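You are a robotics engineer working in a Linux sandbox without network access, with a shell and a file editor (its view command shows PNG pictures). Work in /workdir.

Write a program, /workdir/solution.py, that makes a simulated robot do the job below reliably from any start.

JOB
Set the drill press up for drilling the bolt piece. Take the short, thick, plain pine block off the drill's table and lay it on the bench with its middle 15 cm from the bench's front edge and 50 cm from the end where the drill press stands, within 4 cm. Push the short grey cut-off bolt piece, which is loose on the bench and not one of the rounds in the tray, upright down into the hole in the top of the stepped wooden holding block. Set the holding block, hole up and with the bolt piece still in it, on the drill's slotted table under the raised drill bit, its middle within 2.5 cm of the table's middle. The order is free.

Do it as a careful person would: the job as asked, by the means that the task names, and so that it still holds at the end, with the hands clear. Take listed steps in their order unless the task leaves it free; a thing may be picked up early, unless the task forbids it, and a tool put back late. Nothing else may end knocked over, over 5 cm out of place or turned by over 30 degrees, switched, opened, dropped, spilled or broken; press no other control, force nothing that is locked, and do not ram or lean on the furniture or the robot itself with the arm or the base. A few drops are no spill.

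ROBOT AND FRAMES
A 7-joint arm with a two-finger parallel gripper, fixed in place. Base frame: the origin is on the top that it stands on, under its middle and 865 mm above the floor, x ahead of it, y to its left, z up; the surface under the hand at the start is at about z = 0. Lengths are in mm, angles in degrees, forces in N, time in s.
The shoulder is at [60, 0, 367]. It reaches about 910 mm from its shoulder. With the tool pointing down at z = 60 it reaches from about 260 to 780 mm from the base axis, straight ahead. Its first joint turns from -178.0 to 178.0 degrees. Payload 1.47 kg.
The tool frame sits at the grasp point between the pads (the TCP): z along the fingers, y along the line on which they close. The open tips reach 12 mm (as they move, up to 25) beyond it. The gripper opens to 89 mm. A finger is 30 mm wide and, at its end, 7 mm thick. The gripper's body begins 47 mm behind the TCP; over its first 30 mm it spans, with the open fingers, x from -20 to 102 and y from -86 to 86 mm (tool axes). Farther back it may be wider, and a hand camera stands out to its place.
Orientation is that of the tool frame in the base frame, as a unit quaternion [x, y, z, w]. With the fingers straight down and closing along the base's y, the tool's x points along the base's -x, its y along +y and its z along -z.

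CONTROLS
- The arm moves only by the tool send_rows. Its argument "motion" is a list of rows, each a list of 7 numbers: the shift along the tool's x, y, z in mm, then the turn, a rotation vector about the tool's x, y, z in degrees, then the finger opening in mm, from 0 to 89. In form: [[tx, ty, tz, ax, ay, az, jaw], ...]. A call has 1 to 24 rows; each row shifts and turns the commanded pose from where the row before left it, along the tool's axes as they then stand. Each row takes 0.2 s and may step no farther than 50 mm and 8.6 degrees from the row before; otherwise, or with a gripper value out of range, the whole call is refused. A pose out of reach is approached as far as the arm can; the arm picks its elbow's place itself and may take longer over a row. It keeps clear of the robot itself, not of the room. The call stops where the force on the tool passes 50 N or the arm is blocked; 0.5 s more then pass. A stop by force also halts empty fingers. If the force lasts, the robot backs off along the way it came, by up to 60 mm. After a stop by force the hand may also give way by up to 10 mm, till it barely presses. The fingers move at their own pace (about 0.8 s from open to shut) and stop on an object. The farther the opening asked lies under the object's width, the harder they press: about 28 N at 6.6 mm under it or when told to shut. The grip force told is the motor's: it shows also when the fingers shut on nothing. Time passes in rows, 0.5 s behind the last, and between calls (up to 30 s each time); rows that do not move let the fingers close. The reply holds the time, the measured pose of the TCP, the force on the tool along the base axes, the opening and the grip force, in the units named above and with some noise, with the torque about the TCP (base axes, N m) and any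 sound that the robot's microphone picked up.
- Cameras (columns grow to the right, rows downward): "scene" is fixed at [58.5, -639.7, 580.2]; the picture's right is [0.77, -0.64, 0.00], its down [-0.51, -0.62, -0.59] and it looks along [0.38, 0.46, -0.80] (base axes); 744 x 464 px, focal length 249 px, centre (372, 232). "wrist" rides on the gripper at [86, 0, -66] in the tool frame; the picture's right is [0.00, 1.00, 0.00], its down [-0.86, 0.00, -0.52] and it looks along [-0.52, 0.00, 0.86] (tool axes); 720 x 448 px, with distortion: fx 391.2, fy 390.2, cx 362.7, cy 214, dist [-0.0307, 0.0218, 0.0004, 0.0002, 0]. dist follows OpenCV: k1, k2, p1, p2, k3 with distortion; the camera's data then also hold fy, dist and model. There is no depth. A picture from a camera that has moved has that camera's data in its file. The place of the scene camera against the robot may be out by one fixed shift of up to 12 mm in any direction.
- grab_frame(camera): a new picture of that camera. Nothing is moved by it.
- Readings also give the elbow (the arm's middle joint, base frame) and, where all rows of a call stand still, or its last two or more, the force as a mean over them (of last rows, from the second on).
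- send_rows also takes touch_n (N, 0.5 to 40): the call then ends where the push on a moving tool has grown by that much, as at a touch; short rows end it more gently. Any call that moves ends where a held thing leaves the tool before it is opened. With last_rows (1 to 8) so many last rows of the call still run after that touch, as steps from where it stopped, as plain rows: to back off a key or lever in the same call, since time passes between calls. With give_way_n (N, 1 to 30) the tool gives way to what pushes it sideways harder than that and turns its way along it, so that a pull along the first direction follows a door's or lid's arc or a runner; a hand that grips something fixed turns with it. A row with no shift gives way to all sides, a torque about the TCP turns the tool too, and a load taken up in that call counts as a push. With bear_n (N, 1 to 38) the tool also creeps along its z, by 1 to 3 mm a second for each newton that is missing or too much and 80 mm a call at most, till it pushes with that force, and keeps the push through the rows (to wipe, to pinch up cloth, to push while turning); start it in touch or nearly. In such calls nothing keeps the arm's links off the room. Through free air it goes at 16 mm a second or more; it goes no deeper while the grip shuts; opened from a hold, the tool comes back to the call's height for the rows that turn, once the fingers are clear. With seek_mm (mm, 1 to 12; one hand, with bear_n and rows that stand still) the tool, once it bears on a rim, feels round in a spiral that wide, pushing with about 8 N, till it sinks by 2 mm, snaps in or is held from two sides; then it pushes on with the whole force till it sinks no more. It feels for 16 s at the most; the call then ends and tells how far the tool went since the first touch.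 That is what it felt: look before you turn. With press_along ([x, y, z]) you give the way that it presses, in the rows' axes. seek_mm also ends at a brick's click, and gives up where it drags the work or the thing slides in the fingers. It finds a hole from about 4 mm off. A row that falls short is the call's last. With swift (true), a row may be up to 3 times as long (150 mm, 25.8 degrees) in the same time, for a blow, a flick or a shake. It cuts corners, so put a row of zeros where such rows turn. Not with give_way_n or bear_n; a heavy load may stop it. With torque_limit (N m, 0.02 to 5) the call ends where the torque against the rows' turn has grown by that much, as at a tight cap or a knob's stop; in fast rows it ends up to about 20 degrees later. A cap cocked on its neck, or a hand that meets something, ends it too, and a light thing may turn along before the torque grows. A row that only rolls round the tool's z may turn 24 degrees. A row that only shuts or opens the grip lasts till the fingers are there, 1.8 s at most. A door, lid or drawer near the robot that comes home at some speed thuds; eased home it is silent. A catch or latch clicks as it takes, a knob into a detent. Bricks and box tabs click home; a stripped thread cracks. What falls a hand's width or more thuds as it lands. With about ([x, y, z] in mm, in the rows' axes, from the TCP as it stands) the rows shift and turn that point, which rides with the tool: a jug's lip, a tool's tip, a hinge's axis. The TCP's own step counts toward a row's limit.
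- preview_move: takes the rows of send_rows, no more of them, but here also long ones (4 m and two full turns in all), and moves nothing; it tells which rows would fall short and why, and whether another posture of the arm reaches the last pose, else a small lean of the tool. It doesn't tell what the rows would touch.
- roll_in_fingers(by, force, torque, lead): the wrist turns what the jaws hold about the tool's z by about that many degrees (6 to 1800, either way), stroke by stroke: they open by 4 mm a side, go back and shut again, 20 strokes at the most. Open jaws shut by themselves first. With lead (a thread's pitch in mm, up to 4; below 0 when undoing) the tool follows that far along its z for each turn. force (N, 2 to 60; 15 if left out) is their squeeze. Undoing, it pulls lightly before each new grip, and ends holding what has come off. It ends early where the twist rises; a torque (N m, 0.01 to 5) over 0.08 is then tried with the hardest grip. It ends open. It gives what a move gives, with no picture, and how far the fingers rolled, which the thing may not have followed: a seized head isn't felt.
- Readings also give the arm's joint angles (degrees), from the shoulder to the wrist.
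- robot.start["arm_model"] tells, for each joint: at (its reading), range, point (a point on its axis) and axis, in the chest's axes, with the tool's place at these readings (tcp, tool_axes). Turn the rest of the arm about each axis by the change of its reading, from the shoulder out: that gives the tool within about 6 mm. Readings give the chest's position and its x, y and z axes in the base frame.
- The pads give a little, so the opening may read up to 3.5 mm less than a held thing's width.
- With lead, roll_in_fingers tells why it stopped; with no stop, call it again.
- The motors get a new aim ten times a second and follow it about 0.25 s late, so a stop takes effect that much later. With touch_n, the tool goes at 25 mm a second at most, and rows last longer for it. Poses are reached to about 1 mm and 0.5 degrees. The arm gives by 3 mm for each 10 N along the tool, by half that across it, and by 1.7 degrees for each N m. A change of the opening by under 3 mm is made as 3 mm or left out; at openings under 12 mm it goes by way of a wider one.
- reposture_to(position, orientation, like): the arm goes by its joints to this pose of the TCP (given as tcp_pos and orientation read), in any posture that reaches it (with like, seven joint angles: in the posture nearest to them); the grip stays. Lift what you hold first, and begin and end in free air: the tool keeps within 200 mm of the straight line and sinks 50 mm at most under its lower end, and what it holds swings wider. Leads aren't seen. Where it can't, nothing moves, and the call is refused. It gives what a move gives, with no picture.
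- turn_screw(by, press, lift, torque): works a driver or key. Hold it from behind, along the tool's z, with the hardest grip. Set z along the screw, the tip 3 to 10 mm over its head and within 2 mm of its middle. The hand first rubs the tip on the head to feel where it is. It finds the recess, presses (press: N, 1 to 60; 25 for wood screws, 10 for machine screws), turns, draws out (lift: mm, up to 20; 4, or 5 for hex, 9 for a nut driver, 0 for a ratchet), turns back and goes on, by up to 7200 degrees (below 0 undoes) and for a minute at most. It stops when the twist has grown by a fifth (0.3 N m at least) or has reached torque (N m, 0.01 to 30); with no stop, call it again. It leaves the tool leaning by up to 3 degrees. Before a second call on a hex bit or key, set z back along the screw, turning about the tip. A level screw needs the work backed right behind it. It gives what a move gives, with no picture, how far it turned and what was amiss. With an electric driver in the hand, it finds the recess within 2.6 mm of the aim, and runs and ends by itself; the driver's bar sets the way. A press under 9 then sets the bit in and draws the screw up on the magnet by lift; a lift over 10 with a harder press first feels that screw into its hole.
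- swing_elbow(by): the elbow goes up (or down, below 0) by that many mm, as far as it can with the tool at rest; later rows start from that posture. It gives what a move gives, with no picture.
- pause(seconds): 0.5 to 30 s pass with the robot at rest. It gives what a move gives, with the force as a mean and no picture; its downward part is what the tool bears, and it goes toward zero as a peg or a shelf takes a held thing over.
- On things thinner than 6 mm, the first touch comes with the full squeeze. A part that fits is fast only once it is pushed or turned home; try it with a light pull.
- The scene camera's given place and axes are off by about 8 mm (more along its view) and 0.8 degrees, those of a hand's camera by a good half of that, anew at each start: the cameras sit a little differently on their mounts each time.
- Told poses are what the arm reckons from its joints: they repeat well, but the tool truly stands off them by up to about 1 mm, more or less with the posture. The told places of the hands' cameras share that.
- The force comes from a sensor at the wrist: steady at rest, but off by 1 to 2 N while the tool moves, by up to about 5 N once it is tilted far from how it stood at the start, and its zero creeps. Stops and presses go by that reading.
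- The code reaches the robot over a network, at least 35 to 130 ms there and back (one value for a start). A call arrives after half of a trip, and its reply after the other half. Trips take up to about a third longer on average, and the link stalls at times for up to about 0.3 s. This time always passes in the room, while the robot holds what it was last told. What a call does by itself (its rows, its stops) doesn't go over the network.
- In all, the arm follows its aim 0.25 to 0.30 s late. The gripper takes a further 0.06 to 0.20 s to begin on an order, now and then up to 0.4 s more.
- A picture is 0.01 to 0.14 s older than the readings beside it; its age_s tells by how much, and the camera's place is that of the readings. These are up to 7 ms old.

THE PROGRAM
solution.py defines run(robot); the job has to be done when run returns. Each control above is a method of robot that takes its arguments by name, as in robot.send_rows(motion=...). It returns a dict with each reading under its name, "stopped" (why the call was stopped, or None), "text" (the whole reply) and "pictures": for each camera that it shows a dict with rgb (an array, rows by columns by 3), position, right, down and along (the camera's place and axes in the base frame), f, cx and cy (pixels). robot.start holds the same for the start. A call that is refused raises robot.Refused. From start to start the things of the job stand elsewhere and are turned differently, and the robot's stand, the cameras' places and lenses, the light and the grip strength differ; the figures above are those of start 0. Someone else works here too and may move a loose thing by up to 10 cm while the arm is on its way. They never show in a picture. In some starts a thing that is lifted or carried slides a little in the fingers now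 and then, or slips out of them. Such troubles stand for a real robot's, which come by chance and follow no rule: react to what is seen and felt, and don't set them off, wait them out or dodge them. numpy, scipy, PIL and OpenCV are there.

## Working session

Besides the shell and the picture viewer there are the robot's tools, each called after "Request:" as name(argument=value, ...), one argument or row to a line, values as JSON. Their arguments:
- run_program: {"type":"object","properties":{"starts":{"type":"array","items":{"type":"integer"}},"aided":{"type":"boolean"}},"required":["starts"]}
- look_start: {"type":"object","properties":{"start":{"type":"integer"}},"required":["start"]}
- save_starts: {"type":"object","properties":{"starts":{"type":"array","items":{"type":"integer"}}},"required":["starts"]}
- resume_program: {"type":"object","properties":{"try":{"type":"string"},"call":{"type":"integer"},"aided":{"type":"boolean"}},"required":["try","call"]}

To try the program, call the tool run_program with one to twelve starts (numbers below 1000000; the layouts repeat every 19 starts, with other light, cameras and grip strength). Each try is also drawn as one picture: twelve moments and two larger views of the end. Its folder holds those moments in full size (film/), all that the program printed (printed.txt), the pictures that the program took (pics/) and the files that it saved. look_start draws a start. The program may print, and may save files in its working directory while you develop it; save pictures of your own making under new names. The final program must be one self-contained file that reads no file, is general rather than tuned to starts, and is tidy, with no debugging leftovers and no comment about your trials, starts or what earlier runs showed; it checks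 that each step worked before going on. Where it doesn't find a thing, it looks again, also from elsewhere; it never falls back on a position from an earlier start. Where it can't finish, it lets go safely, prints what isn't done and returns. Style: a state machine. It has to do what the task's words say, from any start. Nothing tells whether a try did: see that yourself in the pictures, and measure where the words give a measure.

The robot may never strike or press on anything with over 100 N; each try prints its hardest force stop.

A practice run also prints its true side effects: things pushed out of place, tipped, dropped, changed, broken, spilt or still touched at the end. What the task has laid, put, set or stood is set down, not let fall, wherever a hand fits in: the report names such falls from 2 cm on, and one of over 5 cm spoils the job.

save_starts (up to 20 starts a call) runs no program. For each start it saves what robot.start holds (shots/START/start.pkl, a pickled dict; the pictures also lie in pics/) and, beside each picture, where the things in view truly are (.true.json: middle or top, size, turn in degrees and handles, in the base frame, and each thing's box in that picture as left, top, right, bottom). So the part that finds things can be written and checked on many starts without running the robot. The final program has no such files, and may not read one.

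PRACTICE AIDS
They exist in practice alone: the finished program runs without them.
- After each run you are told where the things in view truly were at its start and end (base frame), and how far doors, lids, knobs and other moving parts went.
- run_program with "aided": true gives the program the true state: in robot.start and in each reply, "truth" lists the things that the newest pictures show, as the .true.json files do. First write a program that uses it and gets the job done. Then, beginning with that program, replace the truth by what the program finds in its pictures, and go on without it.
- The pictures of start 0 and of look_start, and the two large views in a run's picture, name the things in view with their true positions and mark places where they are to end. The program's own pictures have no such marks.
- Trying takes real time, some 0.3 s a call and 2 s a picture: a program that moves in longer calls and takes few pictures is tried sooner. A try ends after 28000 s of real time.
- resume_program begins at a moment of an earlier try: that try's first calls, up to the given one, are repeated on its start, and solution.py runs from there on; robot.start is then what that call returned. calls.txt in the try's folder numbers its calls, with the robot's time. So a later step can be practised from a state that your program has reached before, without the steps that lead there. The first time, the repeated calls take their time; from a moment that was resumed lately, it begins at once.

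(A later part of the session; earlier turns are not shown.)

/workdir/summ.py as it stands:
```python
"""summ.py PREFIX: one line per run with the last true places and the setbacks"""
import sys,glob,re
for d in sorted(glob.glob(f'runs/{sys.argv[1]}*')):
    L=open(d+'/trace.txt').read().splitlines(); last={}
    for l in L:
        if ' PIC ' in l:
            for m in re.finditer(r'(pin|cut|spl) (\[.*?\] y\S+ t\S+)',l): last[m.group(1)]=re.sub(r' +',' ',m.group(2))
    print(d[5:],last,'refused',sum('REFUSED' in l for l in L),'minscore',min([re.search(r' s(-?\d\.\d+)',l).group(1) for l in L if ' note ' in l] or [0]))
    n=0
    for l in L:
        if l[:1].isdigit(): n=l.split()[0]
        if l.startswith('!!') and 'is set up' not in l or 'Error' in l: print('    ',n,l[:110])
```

Request:
run_program(
  starts=[0,1,9,10],
  aided=true,
)

```text
start 0: the program ran to its end; ended at 236 s after 169 calls; force stops 0; side effects: none; picture: runs/013_start0/film.png
truly, at the start (base frame, mm): pine packer middle [728.0, -403.0, 151.0], turned -45.0 degrees; cut-off bolt piece middle [544.0, -384.0, 14.0], turned -86.0 degrees; holding block bore top [444.0, -434.0, 23.0], turned -45.0 degrees; split holding block middle [441.0, -430.0, 23.0], turned -45.0 degrees; top of the drill table top [743.0, -389.0, 135.0], turned -45.0 degrees
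truly, at the end (base frame, mm): pine packer middle [232.0, -301.0, 16.0], turned 45.0 degrees; holding block bore top [741.0, -395.0, 157.0], turned -45.0 degrees; split holding block middle [738.0, -391.0, 158.0], turned -45.0 degrees; top of the drill table top [743.0, -389.0, 135.0], turned -45.0 degrees; clamp screw middle [407.0, -244.0, 13.0], turned to -0.0 degrees (shut -6120.0, open 10440.0); clamp pad middle [340.0, -178.0, 12.0], slid to 0.0 (shut -34.0, open 58.0); rusty screw clamp middle [358.0, -143.0, 12.0], turned -45.0 degrees; right bench drawer middle [376.0, -374.0, -122.0], slid to 0.0 (shut 0.0, open 340.0); vice screw middle [213.0, 28.0, 43.0], turned to -0.0 degrees (shut -4200.0, open 3540.0); stock tray middle [594.0, -155.0, 8.0], turned -45.0 degrees; thread tap middle [368.0, 22.0, 9.0], turned 35.0 degrees
truly, parts that move: quill lock lever turns from 0 (shut) to 90 (open) degrees: 90 at the start, 90 to 90 on the way, 90 at the end; start button slides from 0 (shut) to 4 (open) mm: -0 at the start, -0 to -0 on the way, -0 at the end; speed dial turns from 0 (shut) to 220 (open) degrees: -0 at the start, -0 to -0 on the way, -0 at the end; stop button slides from 0 (shut) to 4 (open) mm: -0 at the start, -0 to -0 on the way, -0 at the end; quill slides from -36 (shut) to 14 (open) mm: -36 at the start, -36 to -36 on the way, -36 at the end; chuck collar turns from 0 (shut) to 360 (open) degrees: -0 at the start, -0 to -0 on the way, -0 at the end; chuck sleeve turns from -290 (shut) to 700 (open) degrees: 0 at the start, 0 to 0 on the way, 0 at the end; clamp screw turns from -6120 (shut) to 10440 (open) degrees: -0 at the start, -0 to -0 on the way, -0 at the end
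The drill press is set up.

start 1: the program ran to its end; ended at 242 s after 167 calls; force stops 0; side effects: none; picture: runs/013_start1/film.png
truly, at the start (base frame, mm): pine packer middle [764.0, -367.0, 151.0], turned -45.0 degrees; workbench top [184.0, 240.0, 0.0], turned -45.0 degrees; holding block bore top [407.0, -510.0, 23.0], turned -45.0 degrees; split holding block middle [403.0, -505.0, 23.0], turned -45.0 degrees; top of the drill table top [778.0, -353.0, 135.0], turned -45.0 degrees; quill lock lever middle [716.0, -348.0, 407.0], turned to 90.0 degrees (shut 0.0, open 90.0); rusty screw clamp middle [394.0, -108.0, 12.0], turned -45.0 degrees; 12 mm drill bit middle [633.0, 159.0, 84.0], turned 75.0 degrees
truly, at the end (base frame, mm): pine packer middle [270.0, -268.0, 16.0], turned 45.0 degrees; workbench top [184.0, 240.0, 0.0], turned -45.0 degrees; holding block bore top [777.0, -359.0, 157.0], turned -44.0 degrees; split holding block middle [773.0, -355.0, 158.0], turned -44.0 degrees; top of the drill table top [778.0, -353.0, 135.0], turned -45.0 degrees; clamp screw middle [443.0, -209.0, 13.0], turned to -0.0 degrees (shut -6120.0, open 10440.0); clamp pad middle [376.0, -142.0, 12.0], slid to 0.0 (shut -34.0, open 58.0); rusty screw clamp middle [394.0, -108.0, 12.0], turned -45.0 degrees; right bench drawer middle [411.0, -339.0, -122.0], slid to 0.0 (shut 0.0, open 340.0); vice screw middle [248.0, 63.0, 43.0], turned to -0.0 degrees (shut -4200.0, open 3540.0); stock tray middle [629.0, -120.0, 8.0], turned -45.0 degrees; thread tap middle [403.0, 57.0, 9.0], turned 35.0 degrees
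truly, parts that move: quill lock lever turns from 0 (shut) to 90 (open) degrees: 90 at the start, 90 to 90 on the way, 90 at the end; start button slides from 0 (shut) to 4 (open) mm: -0 at the start, -0 to -0 on the way, -0 at the end; speed dial turns from 0 (shut) to 220 (open) degrees: -0 at the start, -0 to -0 on the way, -0 at the end; stop button slides from 0 (shut) to 4 (open) mm: -0 at the start, -0 to -0 on the way, -0 at the end; chuck collar turns from 0 (shut) to 360 (open) degrees: -0 at the start, -0 to -0 on the way, -0 at the end; clamp screw turns from -6120 (shut) to 10440 (open) degrees: -0 at the start, -0 to -0 on the way, -0 at the end; chuck sleeve turns from -290 (shut) to 700 (open) degrees: 0 at the start, 0 to 0 on the way, 0 at the end; clamp pad slides from -34 (shut) to 58 (open) mm: 0 at the start, 0 to 0 on the way, 0 at the end
The drill press is set up.

start 9: the program ran to its end; ended at 234 s after 162 calls; force stops 0; side effects: none; picture: runs/013_start9/film.png
truly, at the start (base frame, mm): pine packer middle [764.0, -367.0, 151.0], turned -45.0 degrees; workbench top [184.0, 240.0, 0.0], turned -45.0 degrees; cut-off bolt piece middle [395.0, -343.0, 14.0], turned 85.0 degrees; holding block bore top [323.0, -496.0, 23.0], turned -45.0 degrees; split holding block middle [319.0, -492.0, 23.0], turned -45.0 degrees; top of the drill table top [778.0, -353.0, 135.0], turned -45.0 degrees; clamp screw middle [443.0, -209.0, 13.0], turned to -0.0 degrees (shut -6120.0, open 10440.0)
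truly, at the end (base frame, mm): pine packer middle [271.0, -261.0, 16.0], turned -136.0 degrees; holding block bore top [776.0, -357.0, 158.0], turned -44.0 degrees; split holding block middle [773.0, -353.0, 158.0], turned -44.0 degrees; top of the drill table top [778.0, -353.0, 135.0], turned -45.0 degrees; clamp screw middle [443.0, -209.0, 13.0], turned to -0.0 degrees (shut -6120.0, open 10440.0); clamp pad middle [376.0, -142.0, 12.0], slid to 0.0 (shut -34.0, open 58.0); rusty screw clamp middle [394.0, -108.0, 12.0], turned -45.0 degrees; right bench drawer middle [411.0, -339.0, -122.0], slid to 0.0 (shut 0.0, open 340.0); steel round middle [578.0, -97.0, 9.0], turned 70.0 degrees; vice screw middle [248.0, 63.0, 43.0], turned to -0.0 degrees (shut -4200.0, open 3540.0); aluminium round middle [644.0, -173.0, 9.0], turned 57.0 degrees; steel round middle [608.0, -86.0, 9.0], turned 30.0 degrees; brass round middle [625.0, -112.0, 9.0], turned 115.0 degrees; stock tray middle [629.0, -120.0, 8.0], turned -45.0 degrees; thread tap middle [403.0, 57.0, 9.0], turned 35.0 degrees
truly, parts that move: clamp screw turns from -6120 (shut) to 10440 (open) degrees: -0 at the start, -0 to -0 on the way, -0 at the end; quill lock lever turns from 0 (shut) to 90 (open) degrees: 90 at the start, 90 to 90 on the way, 90 at the end; start button slides from 0 (shut) to 4 (open) mm: -0 at the start, -0 to -0 on the way, -0 at the end; chuck collar turns from 0 (shut) to 360 (open) degrees: -0 at the start, -0 to -0 on the way, -0 at the end; chuck sleeve turns from -290 (shut) to 700 (open) degrees: 0 at the start, 0 to 0 on the way, 0 at the end; clamp pad slides from -34 (shut) to 58 (open) mm: 0 at the start, 0 to 0 on the way, 0 at the end; work lamp button slides from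 0 (shut) to 3 (open) mm: -0 at the start, -0 to -0 on the way, -0 at the end; drill table turns from 0 (shut) to 60 (open) degrees: 0 at the start, 0 to 0 on the way, -0 at the end
The drill press is set up.

start 10: the program ran to its end; ended at 238 s after 162 calls; force stops 0; side effects: none; picture: runs/013_start10/film.png
truly, at the start (base frame, mm): pine packer middle [764.0, -368.0, 151.0], turned -45.0 degrees; cut-off bolt piece middle [563.0, -240.0, 14.0], turned -92.0 degrees; holding block bore top [447.0, -406.0, 23.0], turned -45.0 degrees; split holding block middle [443.0, -402.0, 23.0], turned -45.0 degrees; top of the drill table top [778.0, -354.0, 135.0], turned -45.0 degrees; vice screw middle [248.0, 63.0, 43.0], turned to -0.0 degrees (shut -4200.0, open 3540.0); thread tap middle [403.0, 57.0, 9.0], turned 35.0 degrees
truly, at the end (base frame, mm): pine packer middle [270.0, -266.0, 16.0], turned -135.0 degrees; holding block bore top [779.0, -359.0, 158.0], turned -44.0 degrees; split holding block middle [775.0, -355.0, 158.0], turned -44.0 degrees; top of the drill table top [778.0, -354.0, 135.0], turned -45.0 degrees; clamp screw middle [443.0, -209.0, 13.0], turned to -0.0 degrees (shut -6120.0, open 10440.0); clamp pad middle [376.0, -142.0, 12.0], slid to 0.0 (shut -34.0, open 58.0); rusty screw clamp middle [394.0, -108.0, 12.0], turned -45.0 degrees; right bench drawer middle [411.0, -339.0, -122.0], slid to 0.0 (shut 0.0, open 340.0); vice screw middle [248.0, 63.0, 43.0], turned to -0.0 degrees (shut -4200.0, open 3540.0); stock tray middle [629.0, -120.0, 8.0], turned -45.0 degrees; thread tap middle [403.0, 57.0, 9.0], turned 35.0 degrees
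truly, parts that move: vice screw turns from -4200 (shut) to 3540 (open) degrees: -0 at the start, -0 to -0 on the way, -0 at the end; quill lock lever turns from 0 (shut) to 90 (open) degrees: 90 at the start, 90 to 90 on the way, 90 at the end; start button slides from 0 (shut) to 4 (open) mm: -0 at the start, -0 to -0 on the way, -0 at the end; speed dial turns from 0 (shut) to 220 (open) degrees: -0 at the start, -0 to -0 on the way, -0 at the end; stop button slides from 0 (shut) to 4 (open) mm: -0 at the start, -0 to -0 on the way, -0 at the end; quill slides from -36 (shut) to 14 (open) mm: -36 at the start, -36 to -36 on the way, -36 at the end; chuck collar turns from 0 (shut) to 360 (open) degrees: -0 at the start, -0 to -0 on the way, -0 at the end; clamp screw turns from -6120 (shut) to 10440 (open) degrees: -0 at the start, -0 to -0 on the way, -0 at the end
The drill press is set up.
```

```bash
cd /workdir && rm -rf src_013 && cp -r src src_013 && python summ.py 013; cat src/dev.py
```

```text
013_start0 {'pin': '[-498.9 150.9 16. ] y45 t0', 'cut': '[-73.8 446.2 171. ] y-93 t0', 'spl': '[-78.8 446.8 158. ] y-45 t0'} refused 0 minscore 0.57
013_start1 {'pin': '[-498.6 150.1 16. ] y45 t0', 'cut': '[-77. 446.1 171. ] y160 t0', 'spl': '[-82.7 446. 158. ] y-44 t0'} refused 0 minscore 0.65
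013_start10 {'pin': '[-500. 148.5 16. ] y-135 t0', 'cut': '[-76.3 443.8 171. ] y-100 t0', 'spl': '[-81.3 444.5 158. ] y-44 t0'} refused 0 minscore 0.69
013_start9 {'pin': '[-499.9 151.4 16. ] y-136 t0', 'cut': '[-77.5 444.3 171. ] y70 t0', 'spl': '[-82.4 444.9 158. ] y-44 t0'} refused 0 minscore 0.70


# ---------------- dev only
import pickle, traceback, builtins, time
np.set_printoptions(precision=1, suppress=True, linewidth=200)
_run = run
class _Spy:
    def __init__(s, r):
        s._r = r; s.start = r.start; s.Refused = r.Refused; s.log = []; s.out = open('trace.txt', 'w'); s.job = None; s.T = {}; s.n = 0
    def w(s, *a): builtins.print(*a, file=s.out, flush=True)
    def loc(s, p): return s.job.bench.local(p) if s.job and s.job.bench else np.array(p)
    def __getattr__(s, name):
        def f(**k):
            s.n += 1
            try: d = getattr(s._r, name)(**k)
            except s.Refused as e:
                s.log.append((name, k, str(e))); s.w(s.n, name, 'REFUSED', str(e)[:150], k.get('position'), np.array(k.get('like', [0]))); raise
            s.log.append((name, k, d))
            if name == 'grab_frame':
                o = ''
                for t in d.get('truth', []):
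                    if t['name'] in ('pine packer', 'cut-off bolt piece', 'split holding block'):
                        o += ' %s %s y%.0f t%.0f' % (t['name'][:3], s.loc(t['centre']), t.get('yaw', 0), t.get('tilt', 0))
                    s.T[t['name']] = t
                s.w(s.n, 'PIC', o)
            elif name != 'pause':
                R = Rotation.from_quat(d['orientation']).as_matrix()
                s.w(s.n, name[:4], len(k.get('motion', [])), {a: b for a, b in k.items() if a in ('touch_n', 'bear_n')} or '', 't%.0f' % d['t'], s.loc(d['tcp_pos']), 'az%.0f l%.0f' % (wrap(azimuth(R[:, 1]) + 90), np.degrees(np.arctan2(R[2, 0], -R[2, 2]))),
                    'F', np.array(d['force']), 'g', d['finger_gap'], d['grasp_force'], np.round(d['joint angles']).astype(int), (d['stopped'] or '')[:70])
            return d
        return f
def run(robot):
    global print
    spy = _Spy(robot)
    print = lambda *a: (builtins.print(*a), spy.w('!!', *a))
    def wrapm(name):
        m = getattr(Job, name)
        def g(self, *a, **k):
            spy.job = self
            if name == 'note': spy.w('   note', a[0], spy.loc(a[1].middle), 'y%.1f s%.2f' % (a[1].yaw, a[1].score), a[1].shape.size)
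            else: spy.w('==', name)
            r = m(self, *a, **k)
            if name == 'survey': spy.w('   mount', self.arm.mount.round(2).tolist(), 'bench', self.bench.corner, self.bench.yaw, 'table', spy.loc(self.table))
            return r
        g.__name__ = name; setattr(Job, name, g)
    for n in 'survey note pick_up put_down recover find_bolt insert_bolt press_bolt find_pine find_block set_on_table let_go'.split(): wrapm(n)
    global find_hole
    fh = find_hole
    def find_hole(v, *a):
        r = fh(v, *a); t = spy.T.get('holding block bore')
        spy.w('   hole', r if r is None else (spy.loc(r), 'err(out,aside)', t and (r - t['top']) @ np.c_[heading(spy.job.arm.pose.az), heading(spy.job.arm.pose.az + 90)])); return r
    try: _run(spy)
    except Exception: spy.w(traceback.format_exc()); builtins.print(traceback.format_exc()[-600:])
    finally: pickle.dump((robot.start, spy.log), open('log.pkl', 'wb'))
```

View /workdir/runs/013_start1/film.png

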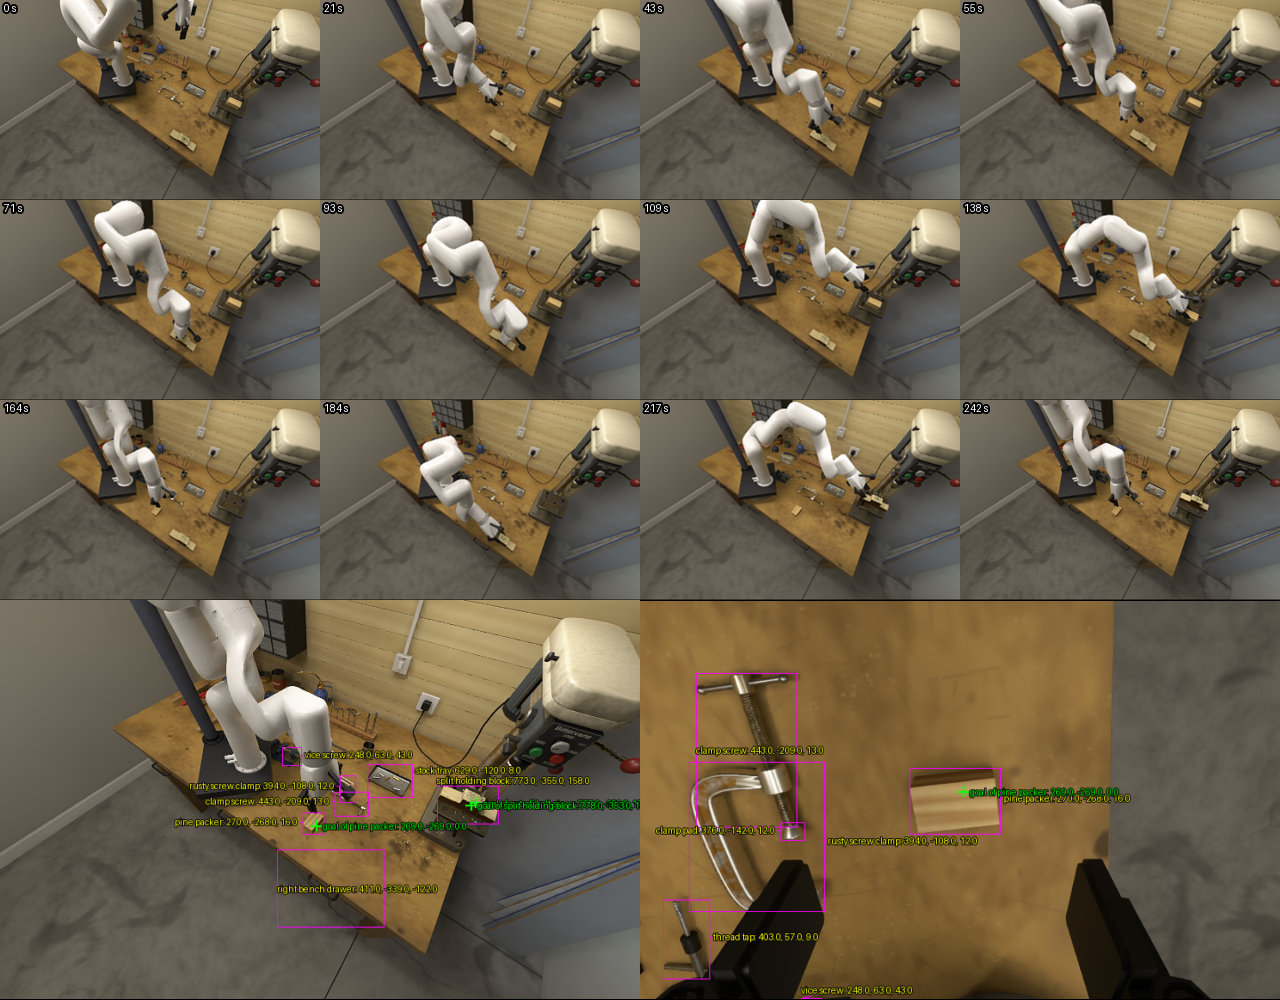

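Request:
run_program(
  starts=[12,13,14,17,30,37,41,45],
  aided=true,
)

```text
start 12: the program ran to its end; ended at 256 s after 176 calls; force stops 0; side effects: none; picture: runs/014_start12/film.png
truly, at the start (base frame, mm): pine packer middle [693.0, -367.0, 151.0], turned -45.0 degrees; cut-off bolt piece middle [254.0, -305.0, 14.0], turned -120.0 degrees; holding block bore top [317.0, -414.0, 23.0], turned -45.0 degrees; split holding block middle [313.0, -410.0, 23.0], turned -45.0 degrees; top of the drill table top [707.0, -353.0, 135.0], turned -45.0 degrees
truly, at the end (base frame, mm): pine packer middle [202.0, -268.0, 16.0], turned -135.0 degrees; holding block bore top [708.0, -361.0, 158.0], turned -43.0 degrees; split holding block middle [704.0, -357.0, 158.0], turned -43.0 degrees; top of the drill table top [707.0, -353.0, 135.0], turned -45.0 degrees; clamp screw middle [372.0, -209.0, 13.0], turned to -0.0 degrees (shut -6120.0, open 10440.0); clamp pad middle [305.0, -142.0, 12.0], slid to 0.0 (shut -34.0, open 58.0); rusty screw clamp middle [323.0, -108.0, 12.0], turned -45.0 degrees; right bench drawer middle [340.0, -339.0, -122.0], slid to 0.0 (shut 0.0, open 340.0); vice screw middle [177.0, 63.0, 43.0], turned to -0.0 degrees (shut -4200.0, open 3540.0); aluminium round middle [573.0, -173.0, 9.0], turned 57.0 degrees; brass round middle [555.0, -112.0, 9.0], turned 115.0 degrees; stock tray middle [559.0, -120.0, 8.0], turned -45.0 degrees
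truly, parts that move: clamp screw turns from -6120 (shut) to 10440 (open) degrees: -0 at the start, -0 to -0 on the way, -0 at the end; clamp pad slides from -34 (shut) to 58 (open) mm: 0 at the start, 0 to 0 on the way, 0 at the end; chuck sleeve turns from -290 (shut) to 700 (open) degrees: 0 at the start, 0 to 0 on the way, 0 at the end; work lamp button slides from 0 (shut) to 3 (open) mm: -0 at the start, -0 to -0 on the way, -0 at the end; drill table turns from 0 (shut) to 60 (open) degrees: 0 at the start, 0 to 0 on the way, -0 at the end; table collar slides from 0 (shut) to 130 (open) mm: -0 at the start, -0 to -0 on the way, -0 at the end; right bench drawer slides from 0 (shut) to 340 (open) mm: 0 at the start, 0 to 0 on the way, 0 at the end; vice screw turns from -4200 (shut) to 3540 (open) degrees: -0 at the start, -0 to -0 on the way, -0 at the end
The drill press is set up.

start 13: the program ran to its end; ended at 247 s after 172 calls; force stops 0; side effects: none; picture: runs/014_start13/film.png
truly, at the start (base frame, mm): pine packer middle [764.0, -367.0, 151.0], turned -45.0 degrees; workbench top [184.0, 240.0, 0.0], turned -45.0 degrees; cut-off bolt piece middle [518.0, -423.0, 14.0], turned -128.0 degrees; holding block bore top [393.0, -392.0, 23.0], turned -45.0 degrees; split holding block middle [390.0, -387.0, 23.0], turned -45.0 degrees; top of the drill table top [778.0, -353.0, 135.0], turned -45.0 degrees; rusty screw clamp middle [394.0, -108.0, 12.0], turned -45.0 degrees; clamp pad middle [376.0, -142.0, 12.0], slid to 0.0 (shut -34.0, open 58.0); steel round middle [578.0, -97.0, 9.0], turned 70.0 degrees; dip pot middle [587.0, 64.0, 25.0], turned -45.0 degrees; thread tap middle [403.0, 57.0, 9.0], turned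 35.0 degrees; 12 mm drill bit middle [633.0, 159.0, 84.0], turned 75.0 degrees; steel round middle [608.0, -86.0, 9.0], turned 30.0 degrees; quill lock lever middle [716.0, -348.0, 407.0], turned to 90.0 degrees (shut 0.0, open 90.0); clamp screw middle [443.0, -209.0, 13.0], turned to -0.0 degrees (shut -6120.0, open 10440.0); 10 mm drill bit middle [609.0, 183.0, 75.0], turned -5.0 degrees
truly, at the end (base frame, mm): pine packer middle [269.0, -268.0, 16.0], turned 45.0 degrees; workbench top [184.0, 240.0, 0.0], turned -45.0 degrees; holding block bore top [777.0, -360.0, 158.0], turned -43.0 degrees; split holding block middle [774.0, -356.0, 158.0], turned -43.0 degrees; top of the drill table top [778.0, -353.0, 135.0], turned -45.0 degrees; clamp screw middle [443.0, -209.0, 13.0], turned to -0.0 degrees (shut -6120.0, open 10440.0); clamp pad middle [376.0, -142.0, 12.0], slid to 0.0 (shut -34.0, open 58.0); rusty screw clamp middle [394.0, -108.0, 12.0], turned -45.0 degrees; right bench drawer middle [411.0, -339.0, -122.0], slid to 0.0 (shut 0.0, open 340.0); vice screw middle [248.0, 63.0, 43.0], turned to -0.0 degrees (shut -4200.0, open 3540.0); aluminium round middle [644.0, -173.0, 9.0], turned 57.0 degrees; stock tray middle [629.0, -120.0, 8.0], turned -45.0 degrees; thread tap middle [403.0, 57.0, 9.0], turned 35.0 degrees
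truly, parts that move: clamp pad slides from -34 (shut) to 58 (open) mm: 0 at the start, 0 to 0 on the way, 0 at the end; quill lock lever turns from 0 (shut) to 90 (open) degrees: 90 at the start, 90 to 90 on the way, 90 at the end; clamp screw turns from -6120 (shut) to 10440 (open) degrees: -0 at the start, -0 to -0 on the way, -0 at the end; start button slides from 0 (shut) to 4 (open) mm: -0 at the start, -0 to -0 on the way, -0 at the end; speed dial turns from 0 (shut) to 220 (open) degrees: -0 at the start, -0 to -0 on the way, -0 at the end; stop button slides from 0 (shut) to 4 (open) mm: -0 at the start, -0 to -0 on the way, -0 at the end; chuck collar turns from 0 (shut) to 360 (open) degrees: -0 at the start, -0 to -0 on the way, -0 at the end; chuck sleeve turns from -290 (shut) to 700 (open) degrees: 0 at the start, 0 to 0 on the way, 0 at the end
The drill press is set up.

start 14: the program ran to its end; ended at 242 s after 168 calls; force stops 0; side effects: none; picture: runs/014_start14/film.png
truly, at the start (base frame, mm): pine packer middle [799.0, -403.0, 151.0], turned -45.0 degrees; workbench top [219.0, 205.0, 0.0], turned -45.0 degrees; cut-off bolt piece middle [642.0, -317.0, 14.0], turned 169.0 degrees; holding block bore top [417.0, -459.0, 23.0], turned -45.0 degrees; split holding block middle [413.0, -454.0, 23.0], turned -45.0 degrees; top of the drill table top [813.0, -389.0, 135.0], turned -45.0 degrees; clamp pad middle [411.0, -178.0, 12.0], slid to 0.0 (shut -34.0, open 58.0)
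truly, at the end (base frame, mm): pine packer middle [305.0, -305.0, 16.0], turned 45.0 degrees; holding block bore top [813.0, -395.0, 157.0], turned -43.0 degrees; split holding block middle [809.0, -391.0, 158.0], turned -43.0 degrees; top of the drill table top [813.0, -389.0, 135.0], turned -45.0 degrees; clamp pad middle [411.0, -178.0, 12.0], slid to 0.0 (shut -34.0, open 58.0); clamp screw middle [478.0, -244.0, 13.0], turned to -0.0 degrees (shut -6120.0, open 10440.0); rusty screw clamp middle [429.0, -143.0, 12.0], turned -45.0 degrees; right bench drawer middle [446.0, -374.0, -122.0], slid to 0.0 (shut 0.0, open 340.0); vice screw middle [283.0, 28.0, 43.0], turned to -0.0 degrees (shut -4200.0, open 3540.0); steel round middle [613.0, -132.0, 9.0], turned 70.0 degrees; thread tap middle [438.0, 22.0, 9.0], turned 35.0 degrees; steel round middle [643.0, -122.0, 9.0], turned 30.0 degrees; aluminium round middle [679.0, -208.0, 9.0], turned 57.0 degrees; brass round middle [661.0, -147.0, 9.0], turned 115.0 degrees
truly, parts that move: clamp pad slides from -34 (shut) to 58 (open) mm: 0 at the start, 0 to 0 on the way, 0 at the end; quill lock lever turns from 0 (shut) to 90 (open) degrees: 90 at the start, 90 to 90 on the way, 90 at the end; start button slides from 0 (shut) to 4 (open) mm: -0 at the start, -0 to -0 on the way, -0 at the end; clamp screw turns from -6120 (shut) to 10440 (open) degrees: -0 at the start, -0 to -0 on the way, -0 at the end; work lamp button slides from 0 (shut) to 3 (open) mm: -0 at the start, -0 to -0 on the way, -0 at the end; vice screw turns from -4200 (shut) to 3540 (open) degrees: -0 at the start, -0 to -0 on the way, -0 at the end; chuck collar turns from 0 (shut) to 360 (open) degrees: -0 at the start, -0 to -0 on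 the way, -0 at the end; chuck sleeve turns from -290 (shut) to 700 (open) degrees: 0 at the start, 0 to 0 on the way, 0 at the end
The drill press is set up.

start 17: the program ran to its end; ended at 288 s after 208 calls; force stops 0; side effects: none; picture: runs/014_start17/film.png
truly, at the start (base frame, mm): pine packer middle [693.0, -367.0, 151.0], turned -45.0 degrees; cut-off bolt piece middle [468.0, -340.0, 14.0], turned -18.0 degrees; holding block bore top [434.0, -434.0, 23.0], turned -45.0 degrees; split holding block middle [431.0, -430.0, 23.0], turned -45.0 degrees; top of the drill table top [707.0, -353.0, 135.0], turned -45.0 degrees; quill lock lever middle [646.0, -348.0, 407.0], turned to 90.0 degrees (shut 0.0, open 90.0); rusty screw clamp middle [323.0, -108.0, 12.0], turned -45.0 degrees
truly, at the end (base frame, mm): pine packer middle [200.0, -267.0, 16.0], turned 44.0 degrees; holding block bore top [703.0, -357.0, 158.0], turned -44.0 degrees; split holding block middle [699.0, -353.0, 158.0], turned -44.0 degrees; top of the drill table top [707.0, -353.0, 135.0], turned -45.0 degrees; clamp screw middle [372.0, -209.0, 13.0], turned to -0.0 degrees (shut -6120.0, open 10440.0); clamp pad middle [305.0, -142.0, 12.0], slid to 0.0 (shut -34.0, open 58.0); rusty screw clamp middle [323.0, -108.0, 12.0], turned -45.0 degrees; right bench drawer middle [340.0, -339.0, -122.0], slid to 0.0 (shut 0.0, open 340.0); vice screw middle [177.0, 63.0, 43.0], turned to -0.0 degrees (shut -4200.0, open 3540.0); stock tray middle [559.0, -120.0, 8.0], turned -45.0 degrees
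truly, parts that move: quill lock lever turns from 0 (shut) to 90 (open) degrees: 90 at the start, 90 to 90 on the way, 90 at the end; start button slides from 0 (shut) to 4 (open) mm: -0 at the start, -0 to -0 on the way, -0 at the end; speed dial turns from 0 (shut) to 220 (open) degrees: -0 at the start, -0 to -0 on the way, -0 at the end; stop button slides from 0 (shut) to 4 (open) mm: -0 at the start, -0 to -0 on the way, -0 at the end; chuck collar turns from 0 (shut) to 360 (open) degrees: -0 at the start, -0 to -0 on the way, -0 at the end; chuck sleeve turns from -290 (shut) to 700 (open) degrees: 0 at the start, 0 to 0 on the way, 0 at the end; clamp screw turns from -6120 (shut) to 10440 (open) degrees: -0 at the start, -0 to -0 on the way, -0 at the end; feed handle turns from -122 (shut) to 48 (open) degrees: -121.3 at the start, -121.3 to -121.3 on the way, -121.3 at the end
pick_up: the pine block has moved
pick_up: the holding block slipped out of the fingers
The drill press is set up.

start 30: the program ran to its end; ended at 365 s after 260 calls; force stops 0; side effects: none; picture: runs/014_start30/film.png
truly, at the start (base frame, mm): pine packer middle [658.0, -332.0, 151.0], turned -45.0 degrees; cut-off bolt piece middle [591.0, -206.0, 14.0], turned -154.0 degrees; holding block bore top [255.0, -475.0, 23.0], turned -45.0 degrees; split holding block middle [251.0, -471.0, 23.0], turned -45.0 degrees; top of the drill table top [672.0, -318.0, 135.0], turned -45.0 degrees; quill lock lever middle [610.0, -313.0, 407.0], turned to 90.0 degrees (shut 0.0, open 90.0); 12 mm drill bit middle [527.0, 194.0, 84.0], turned 75.0 degrees; 10 mm drill bit middle [503.0, 218.0, 75.0], turned -5.0 degrees; dip pot middle [481.0, 99.0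, 25.0], turned -45.0 degrees; work lamp button middle [643.0, 318.0, 285.0], slid to -0.0 (shut 0.0, open 3.0); rusty screw clamp middle [288.0, -73.0, 12.0], turned -45.0 degrees; steel round middle [472.0, -62.0, 9.0], turned 70.0 degrees; steel round middle [502.0, -51.0, 9.0], turned 30.0 degrees; thread tap middle [297.0, 93.0, 9.0], turned 35.0 degrees; 8 mm drill bit middle [455.0, 266.0, 67.0], turned -85.0 degrees; centre punch middle [361.0, 148.0, 4.0], turned 45.0 degrees
truly, at the end (base frame, mm): pine packer middle [174.0, -250.0, 16.0], turned -142.0 degrees; holding block bore top [668.0, -320.0, 157.0], turned -45.0 degrees; split holding block middle [665.0, -316.0, 158.0], turned -45.0 degrees; top of the drill table top [672.0, -318.0, 135.0], turned -45.0 degrees; clamp screw middle [337.0, -174.0, 13.0], turned to -0.0 degrees (shut -6120.0, open 10440.0); clamp pad middle [270.0, -107.0, 12.0], slid to 0.0 (shut -34.0, open 58.0); rusty screw clamp middle [288.0, -73.0, 12.0], turned -45.0 degrees; steel round middle [472.0, -62.0, 9.0], turned 70.0 degrees; vice screw middle [142.0, 98.0, 43.0], turned to -0.0 degrees (shut -4200.0, open 3540.0); aluminium round middle [537.0, -137.0, 9.0], turned 57.0 degrees; brass round middle [519.0, -77.0, 9.0], turned 115.0 degrees; steel round middle [502.0, -51.0, 9.0], turned 30.0 degrees; stock tray middle [523.0, -85.0, 8.0], turned -45.0 degrees
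truly, parts that move: quill lock lever turns from 0 (shut) to 90 (open) degrees: 90 at the start, 90 to 90 on the way, 90 at the end; work lamp button slides from 0 (shut) to 3 (open) mm: -0 at the start, -0 to -0 on the way, -0 at the end; start button slides from 0 (shut) to 4 (open) mm: -0 at the start, -0 to -0 on the way, -0 at the end; speed dial turns from 0 (shut) to 220 (open) degrees: -0 at the start, -0 to -0 on the way, -0 at the end; stop button slides from 0 (shut) to 4 (open) mm: -0 at the start, -0 to -0 on the way, -0 at the end; chuck collar turns from 0 (shut) to 360 (open) degrees: -0 at the start, -0 to -0 on the way, -0 at the end; chuck sleeve turns from -290 (shut) to 700 (open) degrees: 0 at the start, 0 to 0 on the way, 0 at the end; feed handle turns from -122 (shut) to 48 (open) degrees: -121.3 at the start, -121.3 to -121.3 on the way, -121.3 at the end
pick_up: the bolt piece has moved
pick_up: the bolt piece is no longer where it was
put_down: the pine block slipped out of the fingers
The drill press is set up.

start 37: the program ran to its end; ended at 393 s after 292 calls; force stops 0; side effects: none; picture: runs/014_start37/film.png
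truly, at the start (base frame, mm): pine packer middle [658.0, -332.0, 151.0], turned -45.0 degrees; cut-off bolt piece middle [404.0, -342.0, 14.0], turned 165.0 degrees; holding block bore top [286.0, -405.0, 23.0], turned -45.0 degrees; split holding block middle [283.0, -401.0, 23.0], turned -45.0 degrees; top of the drill table top [672.0, -318.0, 135.0], turned -45.0 degrees; quill lock lever middle [610.0, -313.0, 407.0], turned to 90.0 degrees (shut 0.0, open 90.0); start button middle [626.0, -359.0, 424.0], slid to -0.0 (shut 0.0, open 4.0); speed dial middle [636.0, -378.0, 454.0], turned to -0.0 degrees (shut 0.0, open 220.0); stop button middle [655.0, -384.0, 424.0], slid to -0.0 (shut 0.0, open 4.0); chuck collar middle [681.0, -325.0, 350.0], turned to -0.0 degrees (shut 0.0, open 360.0); chuck sleeve middle [681.0, -325.0, 326.0], turned to 0.0 degrees (shut -290.0, open 700.0); 9.5 mm drill bit middle [681.0, -325.0, 260.0], turned -45.0 degrees; feed handle middle [767.0, -355.0, 433.0], turned to -121.3 degrees (shut -122.0, open 48.0); drill table middle [688.0, -298.0, 126.0], turned to 0.0 degrees (shut 0.0, open 60.0); clamp screw middle [337.0, -174.0, 13.0], turned to -0.0 degrees (shut -6120.0, open 10440.0); belt guard lid middle [767.0, -222.0, 544.0], turned to -0.0 degrees (shut 0.0, open 105.0)
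truly, at the end (base frame, mm): pine packer middle [165.0, -233.0, 16.0], turned 65.0 degrees; holding block bore top [669.0, -321.0, 157.0], turned -44.0 degrees; split holding block middle [666.0, -317.0, 158.0], turned -44.0 degrees; top of the drill table top [672.0, -318.0, 135.0], turned -45.0 degrees; clamp screw middle [337.0, -174.0, 13.0], turned to -0.0 degrees (shut -6120.0, open 10440.0); clamp pad middle [270.0, -107.0, 12.0], slid to 0.0 (shut -34.0, open 58.0); rusty screw clamp middle [288.0, -73.0, 12.0], turned -45.0 degrees; right bench drawer middle [305.0, -303.0, -122.0], slid to 0.0 (shut 0.0, open 340.0); quill lock lever middle [610.0, -313.0, 407.0], turned to 90.0 degrees (shut 0.0, open 90.0); aluminium round middle [537.0, -137.0, 9.0], turned 57.0 degrees; steel round middle [472.0, -62.0, 9.0], turned 70.0 degrees; brass round middle [519.0, -77.0, 9.0], turned 115.0 degrees; stock tray middle [523.0, -85.0, 8.0], turned -45.0 degrees; steel round middle [502.0, -51.0, 9.0], turned 30.0 degrees; start button middle [626.0, -359.0, 424.0], slid to -0.0 (shut 0.0, open 4.0); 9.5 mm drill bit middle [681.0, -325.0, 260.0], turned -45.0 degrees
truly, parts that move: quill lock lever turns from 0 (shut) to 90 (open) degrees: 90 at the start, 90 to 90 on the way, 90 at the end; start button slides from 0 (shut) to 4 (open) mm: -0 at the start, -0 to -0 on the way, -0 at the end; speed dial turns from 0 (shut) to 220 (open) degrees: -0 at the start, -0 to -0 on the way, -0 at the end; stop button slides from 0 (shut) to 4 (open) mm: -0 at the start, -0 to -0 on the way, -0 at the end; chuck collar turns from 0 (shut) to 360 (open) degrees: -0 at the start, -0 to -0 on the way, -0 at the end; chuck sleeve turns from -290 (shut) to 700 (open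) degrees: 0 at the start, 0 to 0 on the way, 0 at the end; feed handle turns from -122 (shut) to 48 (open) degrees: -121.3 at the start, -121.3 to -121.3 on the way, -121.3 at the end; drill table turns from 0 (shut) to 60 (open) degrees: 0 at the start, 0 to 0 on the way, -0 at the end
pick_up: the pine block has moved
pick_up: the pine block has moved
pick_up: the pine block has moved
pick_up: the pine block has moved
pick_up: the pine block has moved
pick_up: the pine block has moved
pick_up: the pine block has moved
pick_up: the pine block has moved
The drill press is set up.

start 41: the program ran to its end; ended at 245 s after 165 calls; force stops 0; side effects: none; picture: runs/014_start41/film.png
truly, at the start (base frame, mm): pine packer middle [764.0, -367.0, 151.0], turned -45.0 degrees; cut-off bolt piece middle [368.0, -230.0, 14.0], turned 35.0 degrees; holding block bore top [463.0, -326.0, 23.0], turned -45.0 degrees; split holding block middle [460.0, -321.0, 23.0], turned -45.0 degrees; top of the drill table top [778.0, -353.0, 135.0], turned -45.0 degrees; quill lock lever middle [716.0, -348.0, 407.0], turned to 90.0 degrees (shut 0.0, open 90.0); clamp screw middle [443.0, -209.0, 13.0], turned to -0.0 degrees (shut -6120.0, open 10440.0); clamp pad middle [376.0, -142.0, 12.0], slid to 0.0 (shut -34.0, open 58.0); start button middle [733.0, -394.0, 424.0], slid to -0.0 (shut 0.0, open 4.0)
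truly, at the end (base frame, mm): pine packer middle [271.0, -266.0, 16.0], turned -135.0 degrees; holding block bore top [779.0, -359.0, 158.0], turned -44.0 degrees; split holding block middle [775.0, -355.0, 158.0], turned -44.0 degrees; top of the drill table top [778.0, -353.0, 135.0], turned -45.0 degrees; clamp screw middle [443.0, -209.0, 13.0], turned to -0.0 degrees (shut -6120.0, open 10440.0); clamp pad middle [376.0, -142.0, 12.0], slid to 0.0 (shut -34.0, open 58.0); rusty screw clamp middle [394.0, -108.0, 12.0], turned -45.0 degrees; right bench drawer middle [411.0, -339.0, -122.0], slid to 0.0 (shut 0.0, open 340.0); vice screw middle [248.0, 63.0, 43.0], turned to -0.0 degrees (shut -4200.0, open 3540.0); stock tray middle [629.0, -120.0, 8.0], turned -45.0 degrees; thread tap middle [403.0, 57.0, 9.0], turned 35.0 degrees
truly, parts that move: quill lock lever turns from 0 (shut) to 90 (open) degrees: 90 at the start, 90 to 90 on the way, 90 at the end; clamp screw turns from -6120 (shut) to 10440 (open) degrees: -0 at the start, -0 to -0 on the way, -0 at the end; clamp pad slides from -34 (shut) to 58 (open) mm: 0 at the start, 0 to 0 on the way, 0 at the end; start button slides from 0 (shut) to 4 (open) mm: -0 at the start, -0 to -0 on the way, -0 at the end; speed dial turns from 0 (shut) to 220 (open) degrees: -0 at the start, -0 to -0 on the way, -0 at the end; stop button slides from 0 (shut) to 4 (open) mm: -0 at the start, -0 to -0 on the way, -0 at the end; quill slides from -36 (shut) to 14 (open) mm: -36 at the start, -36 to -36 on the way, -36 at the end; chuck collar turns from 0 (shut) to 360 (open) degrees: -0 at the start, -0 to -0 on the way, -0 at the end
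The drill press is set up.

start 45: the program ran to its end; ended at 283 s after 190 calls; force stops 0; side effects: none; picture: runs/014_start45/film.png
truly, at the start (base frame, mm): pine packer middle [728.0, -332.0, 151.0], turned -45.0 degrees; workbench top [148.0, 276.0, 0.0], turned -45.0 degrees; cut-off bolt piece middle [433.0, -308.0, 14.0], turned -149.0 degrees; holding block bore top [494.0, -414.0, 23.0], turned -45.0 degrees; split holding block middle [490.0, -410.0, 23.0], turned -45.0 degrees; top of the drill table top [743.0, -318.0, 135.0], turned -45.0 degrees
truly, at the end (base frame, mm): pine packer middle [236.0, -229.0, 16.0], turned -135.0 degrees; holding block bore top [742.0, -322.0, 157.0], turned -44.0 degrees; split holding block middle [739.0, -318.0, 158.0], turned -44.0 degrees; top of the drill table top [743.0, -318.0, 135.0], turned -45.0 degrees; clamp screw middle [407.0, -174.0, 13.0], turned to -0.0 degrees (shut -6120.0, open 10440.0); clamp pad middle [340.0, -107.0, 12.0], slid to 0.0 (shut -34.0, open 58.0); rusty screw clamp middle [358.0, -73.0, 12.0], turned -45.0 degrees; right bench drawer middle [376.0, -303.0, -122.0], slid to 0.0 (shut 0.0, open 340.0); steel round middle [542.0, -62.0, 9.0], turned 70.0 degrees; aluminium round middle [608.0, -137.0, 9.0], turned 57.0 degrees; steel round middle [572.0, -51.0, 9.0], turned 30.0 degrees; brass round middle [590.0, -77.0, 9.0], turned 115.0 degrees; stock tray middle [594.0, -85.0, 8.0], turned -45.0 degrees; thread tap middle [368.0, 93.0, 9.0], turned 35.0 degrees
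truly, parts that move: clamp screw turns from -6120 (shut) to 10440 (open) degrees: -0 at the start, -0 to -0 on the way, -0 at the end; chuck sleeve turns from -290 (shut) to 700 (open) degrees: 0 at the start, 0 to 0 on the way, 0 at the end; work lamp button slides from 0 (shut) to 3 (open) mm: -0 at the start, -0 to -0 on the way, -0 at the end; drill table turns from 0 (shut) to 60 (open) degrees: 0 at the start, 0 to 0 on the way, -0 at the end; chuck collar turns from 0 (shut) to 360 (open) degrees: -0 at the start, -0 to -0 on the way, -0 at the end; clamp pad slides from -34 (shut) to 58 (open) mm: 0 at the start, 0 to 0 on the way, 0 at the end; right bench drawer slides from 0 (shut) to 340 (open) mm: 0 at the start, 0 to 0 on the way, 0 at the end; vice screw turns from -4200 (shut) to 3540 (open) degrees: -0 at the start, -0 to -0 on the way, -0 at the end
insert_bolt: the hole is not where the holding block was
pick_up: the holding block slipped out of the fingers
The drill press is set up.
```

```bash
cd /workdir && python summ.py 014 | cut -c1-220; grep -E "note pine|!!|PIC.*pin" runs/014_start37/trace.txt | sed -n 4,50p | sed 's/ cut .*//; s/ spl .*//' | cut -c1-110
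```

```text
014_start12 {'pin': '[-498.7 151.3 16. ] y-135 t0', 'cut': '[-75.1 443.4 171. ] y-114 t0', 'spl': '[-80.8 443.4 158. ] y-43 t0'} refused 0 minscore 0.61
014_start13 {'pin': '[-499.3 150.7 16. ] y45 t0', 'cut': '[-75. 444.9 171. ] y-118 t0', 'spl': '[-80. 445.6 158. ] y-43 t0'} refused 0 minscore 0.66
014_start14 {'pin': '[-498.7 150. 16. ] y45 t0', 'cut': '[-75.8 445.6 171. ] y116 t0', 'spl': '[-81.5 445.6 158. ] y-43 t0'} refused 0 minscore 0.56
014_start17 {'pin': '[-500.6 149.1 16. ] y44 t0', 'cut': '[-82.5 442.9 171. ] y-24 t0', 'spl': '[-88.2 442.9 158. ] y-44 t0'} refused 0 minscore 0.63
     86 !! pick_up: the pine block has moved
     156 !! pick_up: the holding block slipped out of the fingers
014_start30 {'pin': '[-476.7 143.9 16. ] y-142 t0', 'cut': '[-79.9 447.9 171. ] y126 t0', 'spl': '[-85.5 447.8 158. ] y-45 t0'} refused 1 minscore 0.39
     58 !! pick_up: the bolt piece has moved
     97 !! pick_up: the bolt piece is no longer where it was
     193 !! put_down: the pine block slipped out of the fingers
014_start37 {'pin': '[-498.4 148.1 16. ] y65 t0', 'cut': '[-81. 444.1 171. ] y-172 t0', 'spl': '[-86. 444.8 158. ] y-44 t0'} refused 1 minscore 0.54
     89 !! pick_up: the pine block has moved
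     154 !! pick_up: the pine block has moved
     223 !! pick_up: the pine block has moved
     238 !! pick_up: the pine block has moved
     252 !! pick_up: the pine block has moved
     265 !! pick_up: the pine block has moved
     276 !! pick_up: the pine block has moved
     287 !! pick_up: the pine block has moved
014_start41 {'pin': '[-499.3 152.2 16. ] y-135 t0', 'cut': '[-76.3 446.8 171. ] y44 t0', 'spl': '[-81.3 447.5 158. ] y-44 t0'} refused 0 minscore 0.66
014_start45 {'pin': '[-499.2 150.4 16. ] y-135 t0', 'cut': '[-76.9 444.3 171. ] y-144 t0', 'spl': '[-81.9 445. 158. ] y-44 t0'} refused 0 minscore 0.63
     53 !! insert_bolt: the hole is not where the holding block was
     136 !! pick_up: the holding block slipped out of the fingers
12 PIC  pin [ 658. -332.  151.] y-45 t0
15 PIC  pin [ 658. -332.  151.] y-45 t0
18 PIC  pin [ 658. -332.  151.] y-45 t0
21 PIC  pin [ 658. -332.  151.] y-45 t0
24 PIC  pin [ 658. -332.  151.] y-45 t0
28 PIC  pin [ 658. -332.  151.] y-45 t0
32 PIC  pin [-81.  428.6 151. ] y-45 t0
35 PIC  pin [-81.  428.6 151. ] y-45 t0
38 PIC  pin [-81.  428.6 151. ] y-45 t0
41 PIC  pin [-81.  428.6 151. ] y-45 t0
45 PIC  pin [-81.  428.6 151. ] y-45 t0
49 PIC  pin [-81.  428.6 151. ] y-45 t0
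55 PIC  pin [-81.  428.6 151. ] y-45 t0
58 PIC  pin [-81.  428.6 151. ] y-45 t0
73 PIC  pin [-81.  428.6 151. ] y-45 t0
79 PIC  pin [-81.  428.6 151. ] y-45 t0
85 PIC  pin [-81.  428.6 151. ] y-45 t0
   note pine block [-80.  428.1 135. ] y-45.4 s0.96 [75. 45. 32.]
89 PIC  pin [-46.3 415.3 151. ] y-54 t0
   note pine block [-45.6 415.  135. ] y-54.8 s0.99 [75. 45. 32.]
!! pick_up: the pine block has moved
98 PIC  pin [-46.3 415.3 151. ] y-54 t0
104 PIC  pin [-46.3 415.3 151. ] y-54 t0
   note pine block [-45.  415.1 135. ] y-54.6 s0.97 [75. 45. 32.]
110 PIC  pin [-46.3 415.3 151. ] y-54 t0
   note pine block [-45.3 415.3 135. ] y-54.6 s0.99 [75. 45. 32.]
114 PIC  pin [-46.3 415.3 151. ] y-54 t0
   note pine block [-45.  415.1 135. ] y-55.4 s0.99 [75. 45. 32.]
144 PIC  pin [-498.4  148.1   16. ] y65 t0
   note pine block [-475.8  145.3    0. ] y65.0 s0.97 [45. 32. 75.]
154 PIC  pin [-498.4  148.1   16. ] y65 t0
   note pine block [-486.7  142.3    0. ] y65.8 s0.82 [45. 32. 75.]
!! pick_up: the pine block has moved
161 PIC  pin [-498.4  148.1   16. ] y65 t0
   note pine block [-498.7  148.1    0. ] y65.0 s0.97 [75. 45. 32.]
164 PIC  pin [-498.4  148.1   16. ] y65 t0
171 PIC  pin [-498.4  148.1   16. ] y65 t0
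175 PIC  pin [-498.4  148.1   16. ] y65 t0
203 PIC  pin [-498.4  148.1   16. ] y65 t0
209 PIC  pin [-498.4  148.1   16. ] y65 t0
217 PIC  pin [-498.4  148.1   16. ] y65 t0
   note pine block [-476.1  144.8    0. ] y64.4 s0.97 [45. 32. 75.]
223 PIC  pin [-498.4  148.1   16. ] y65 t0
   note pine block [-411.1  166.3    0. ] y65.8 s0.55 [45. 32. 75.]
!! pick_up: the pine block has moved
228 PIC  pin [-498.4  148.1   16. ] y65 t0
   note pine block [-471.9  154.1    0. ] y65.0 s0.97 [45. 32. 75.]
```

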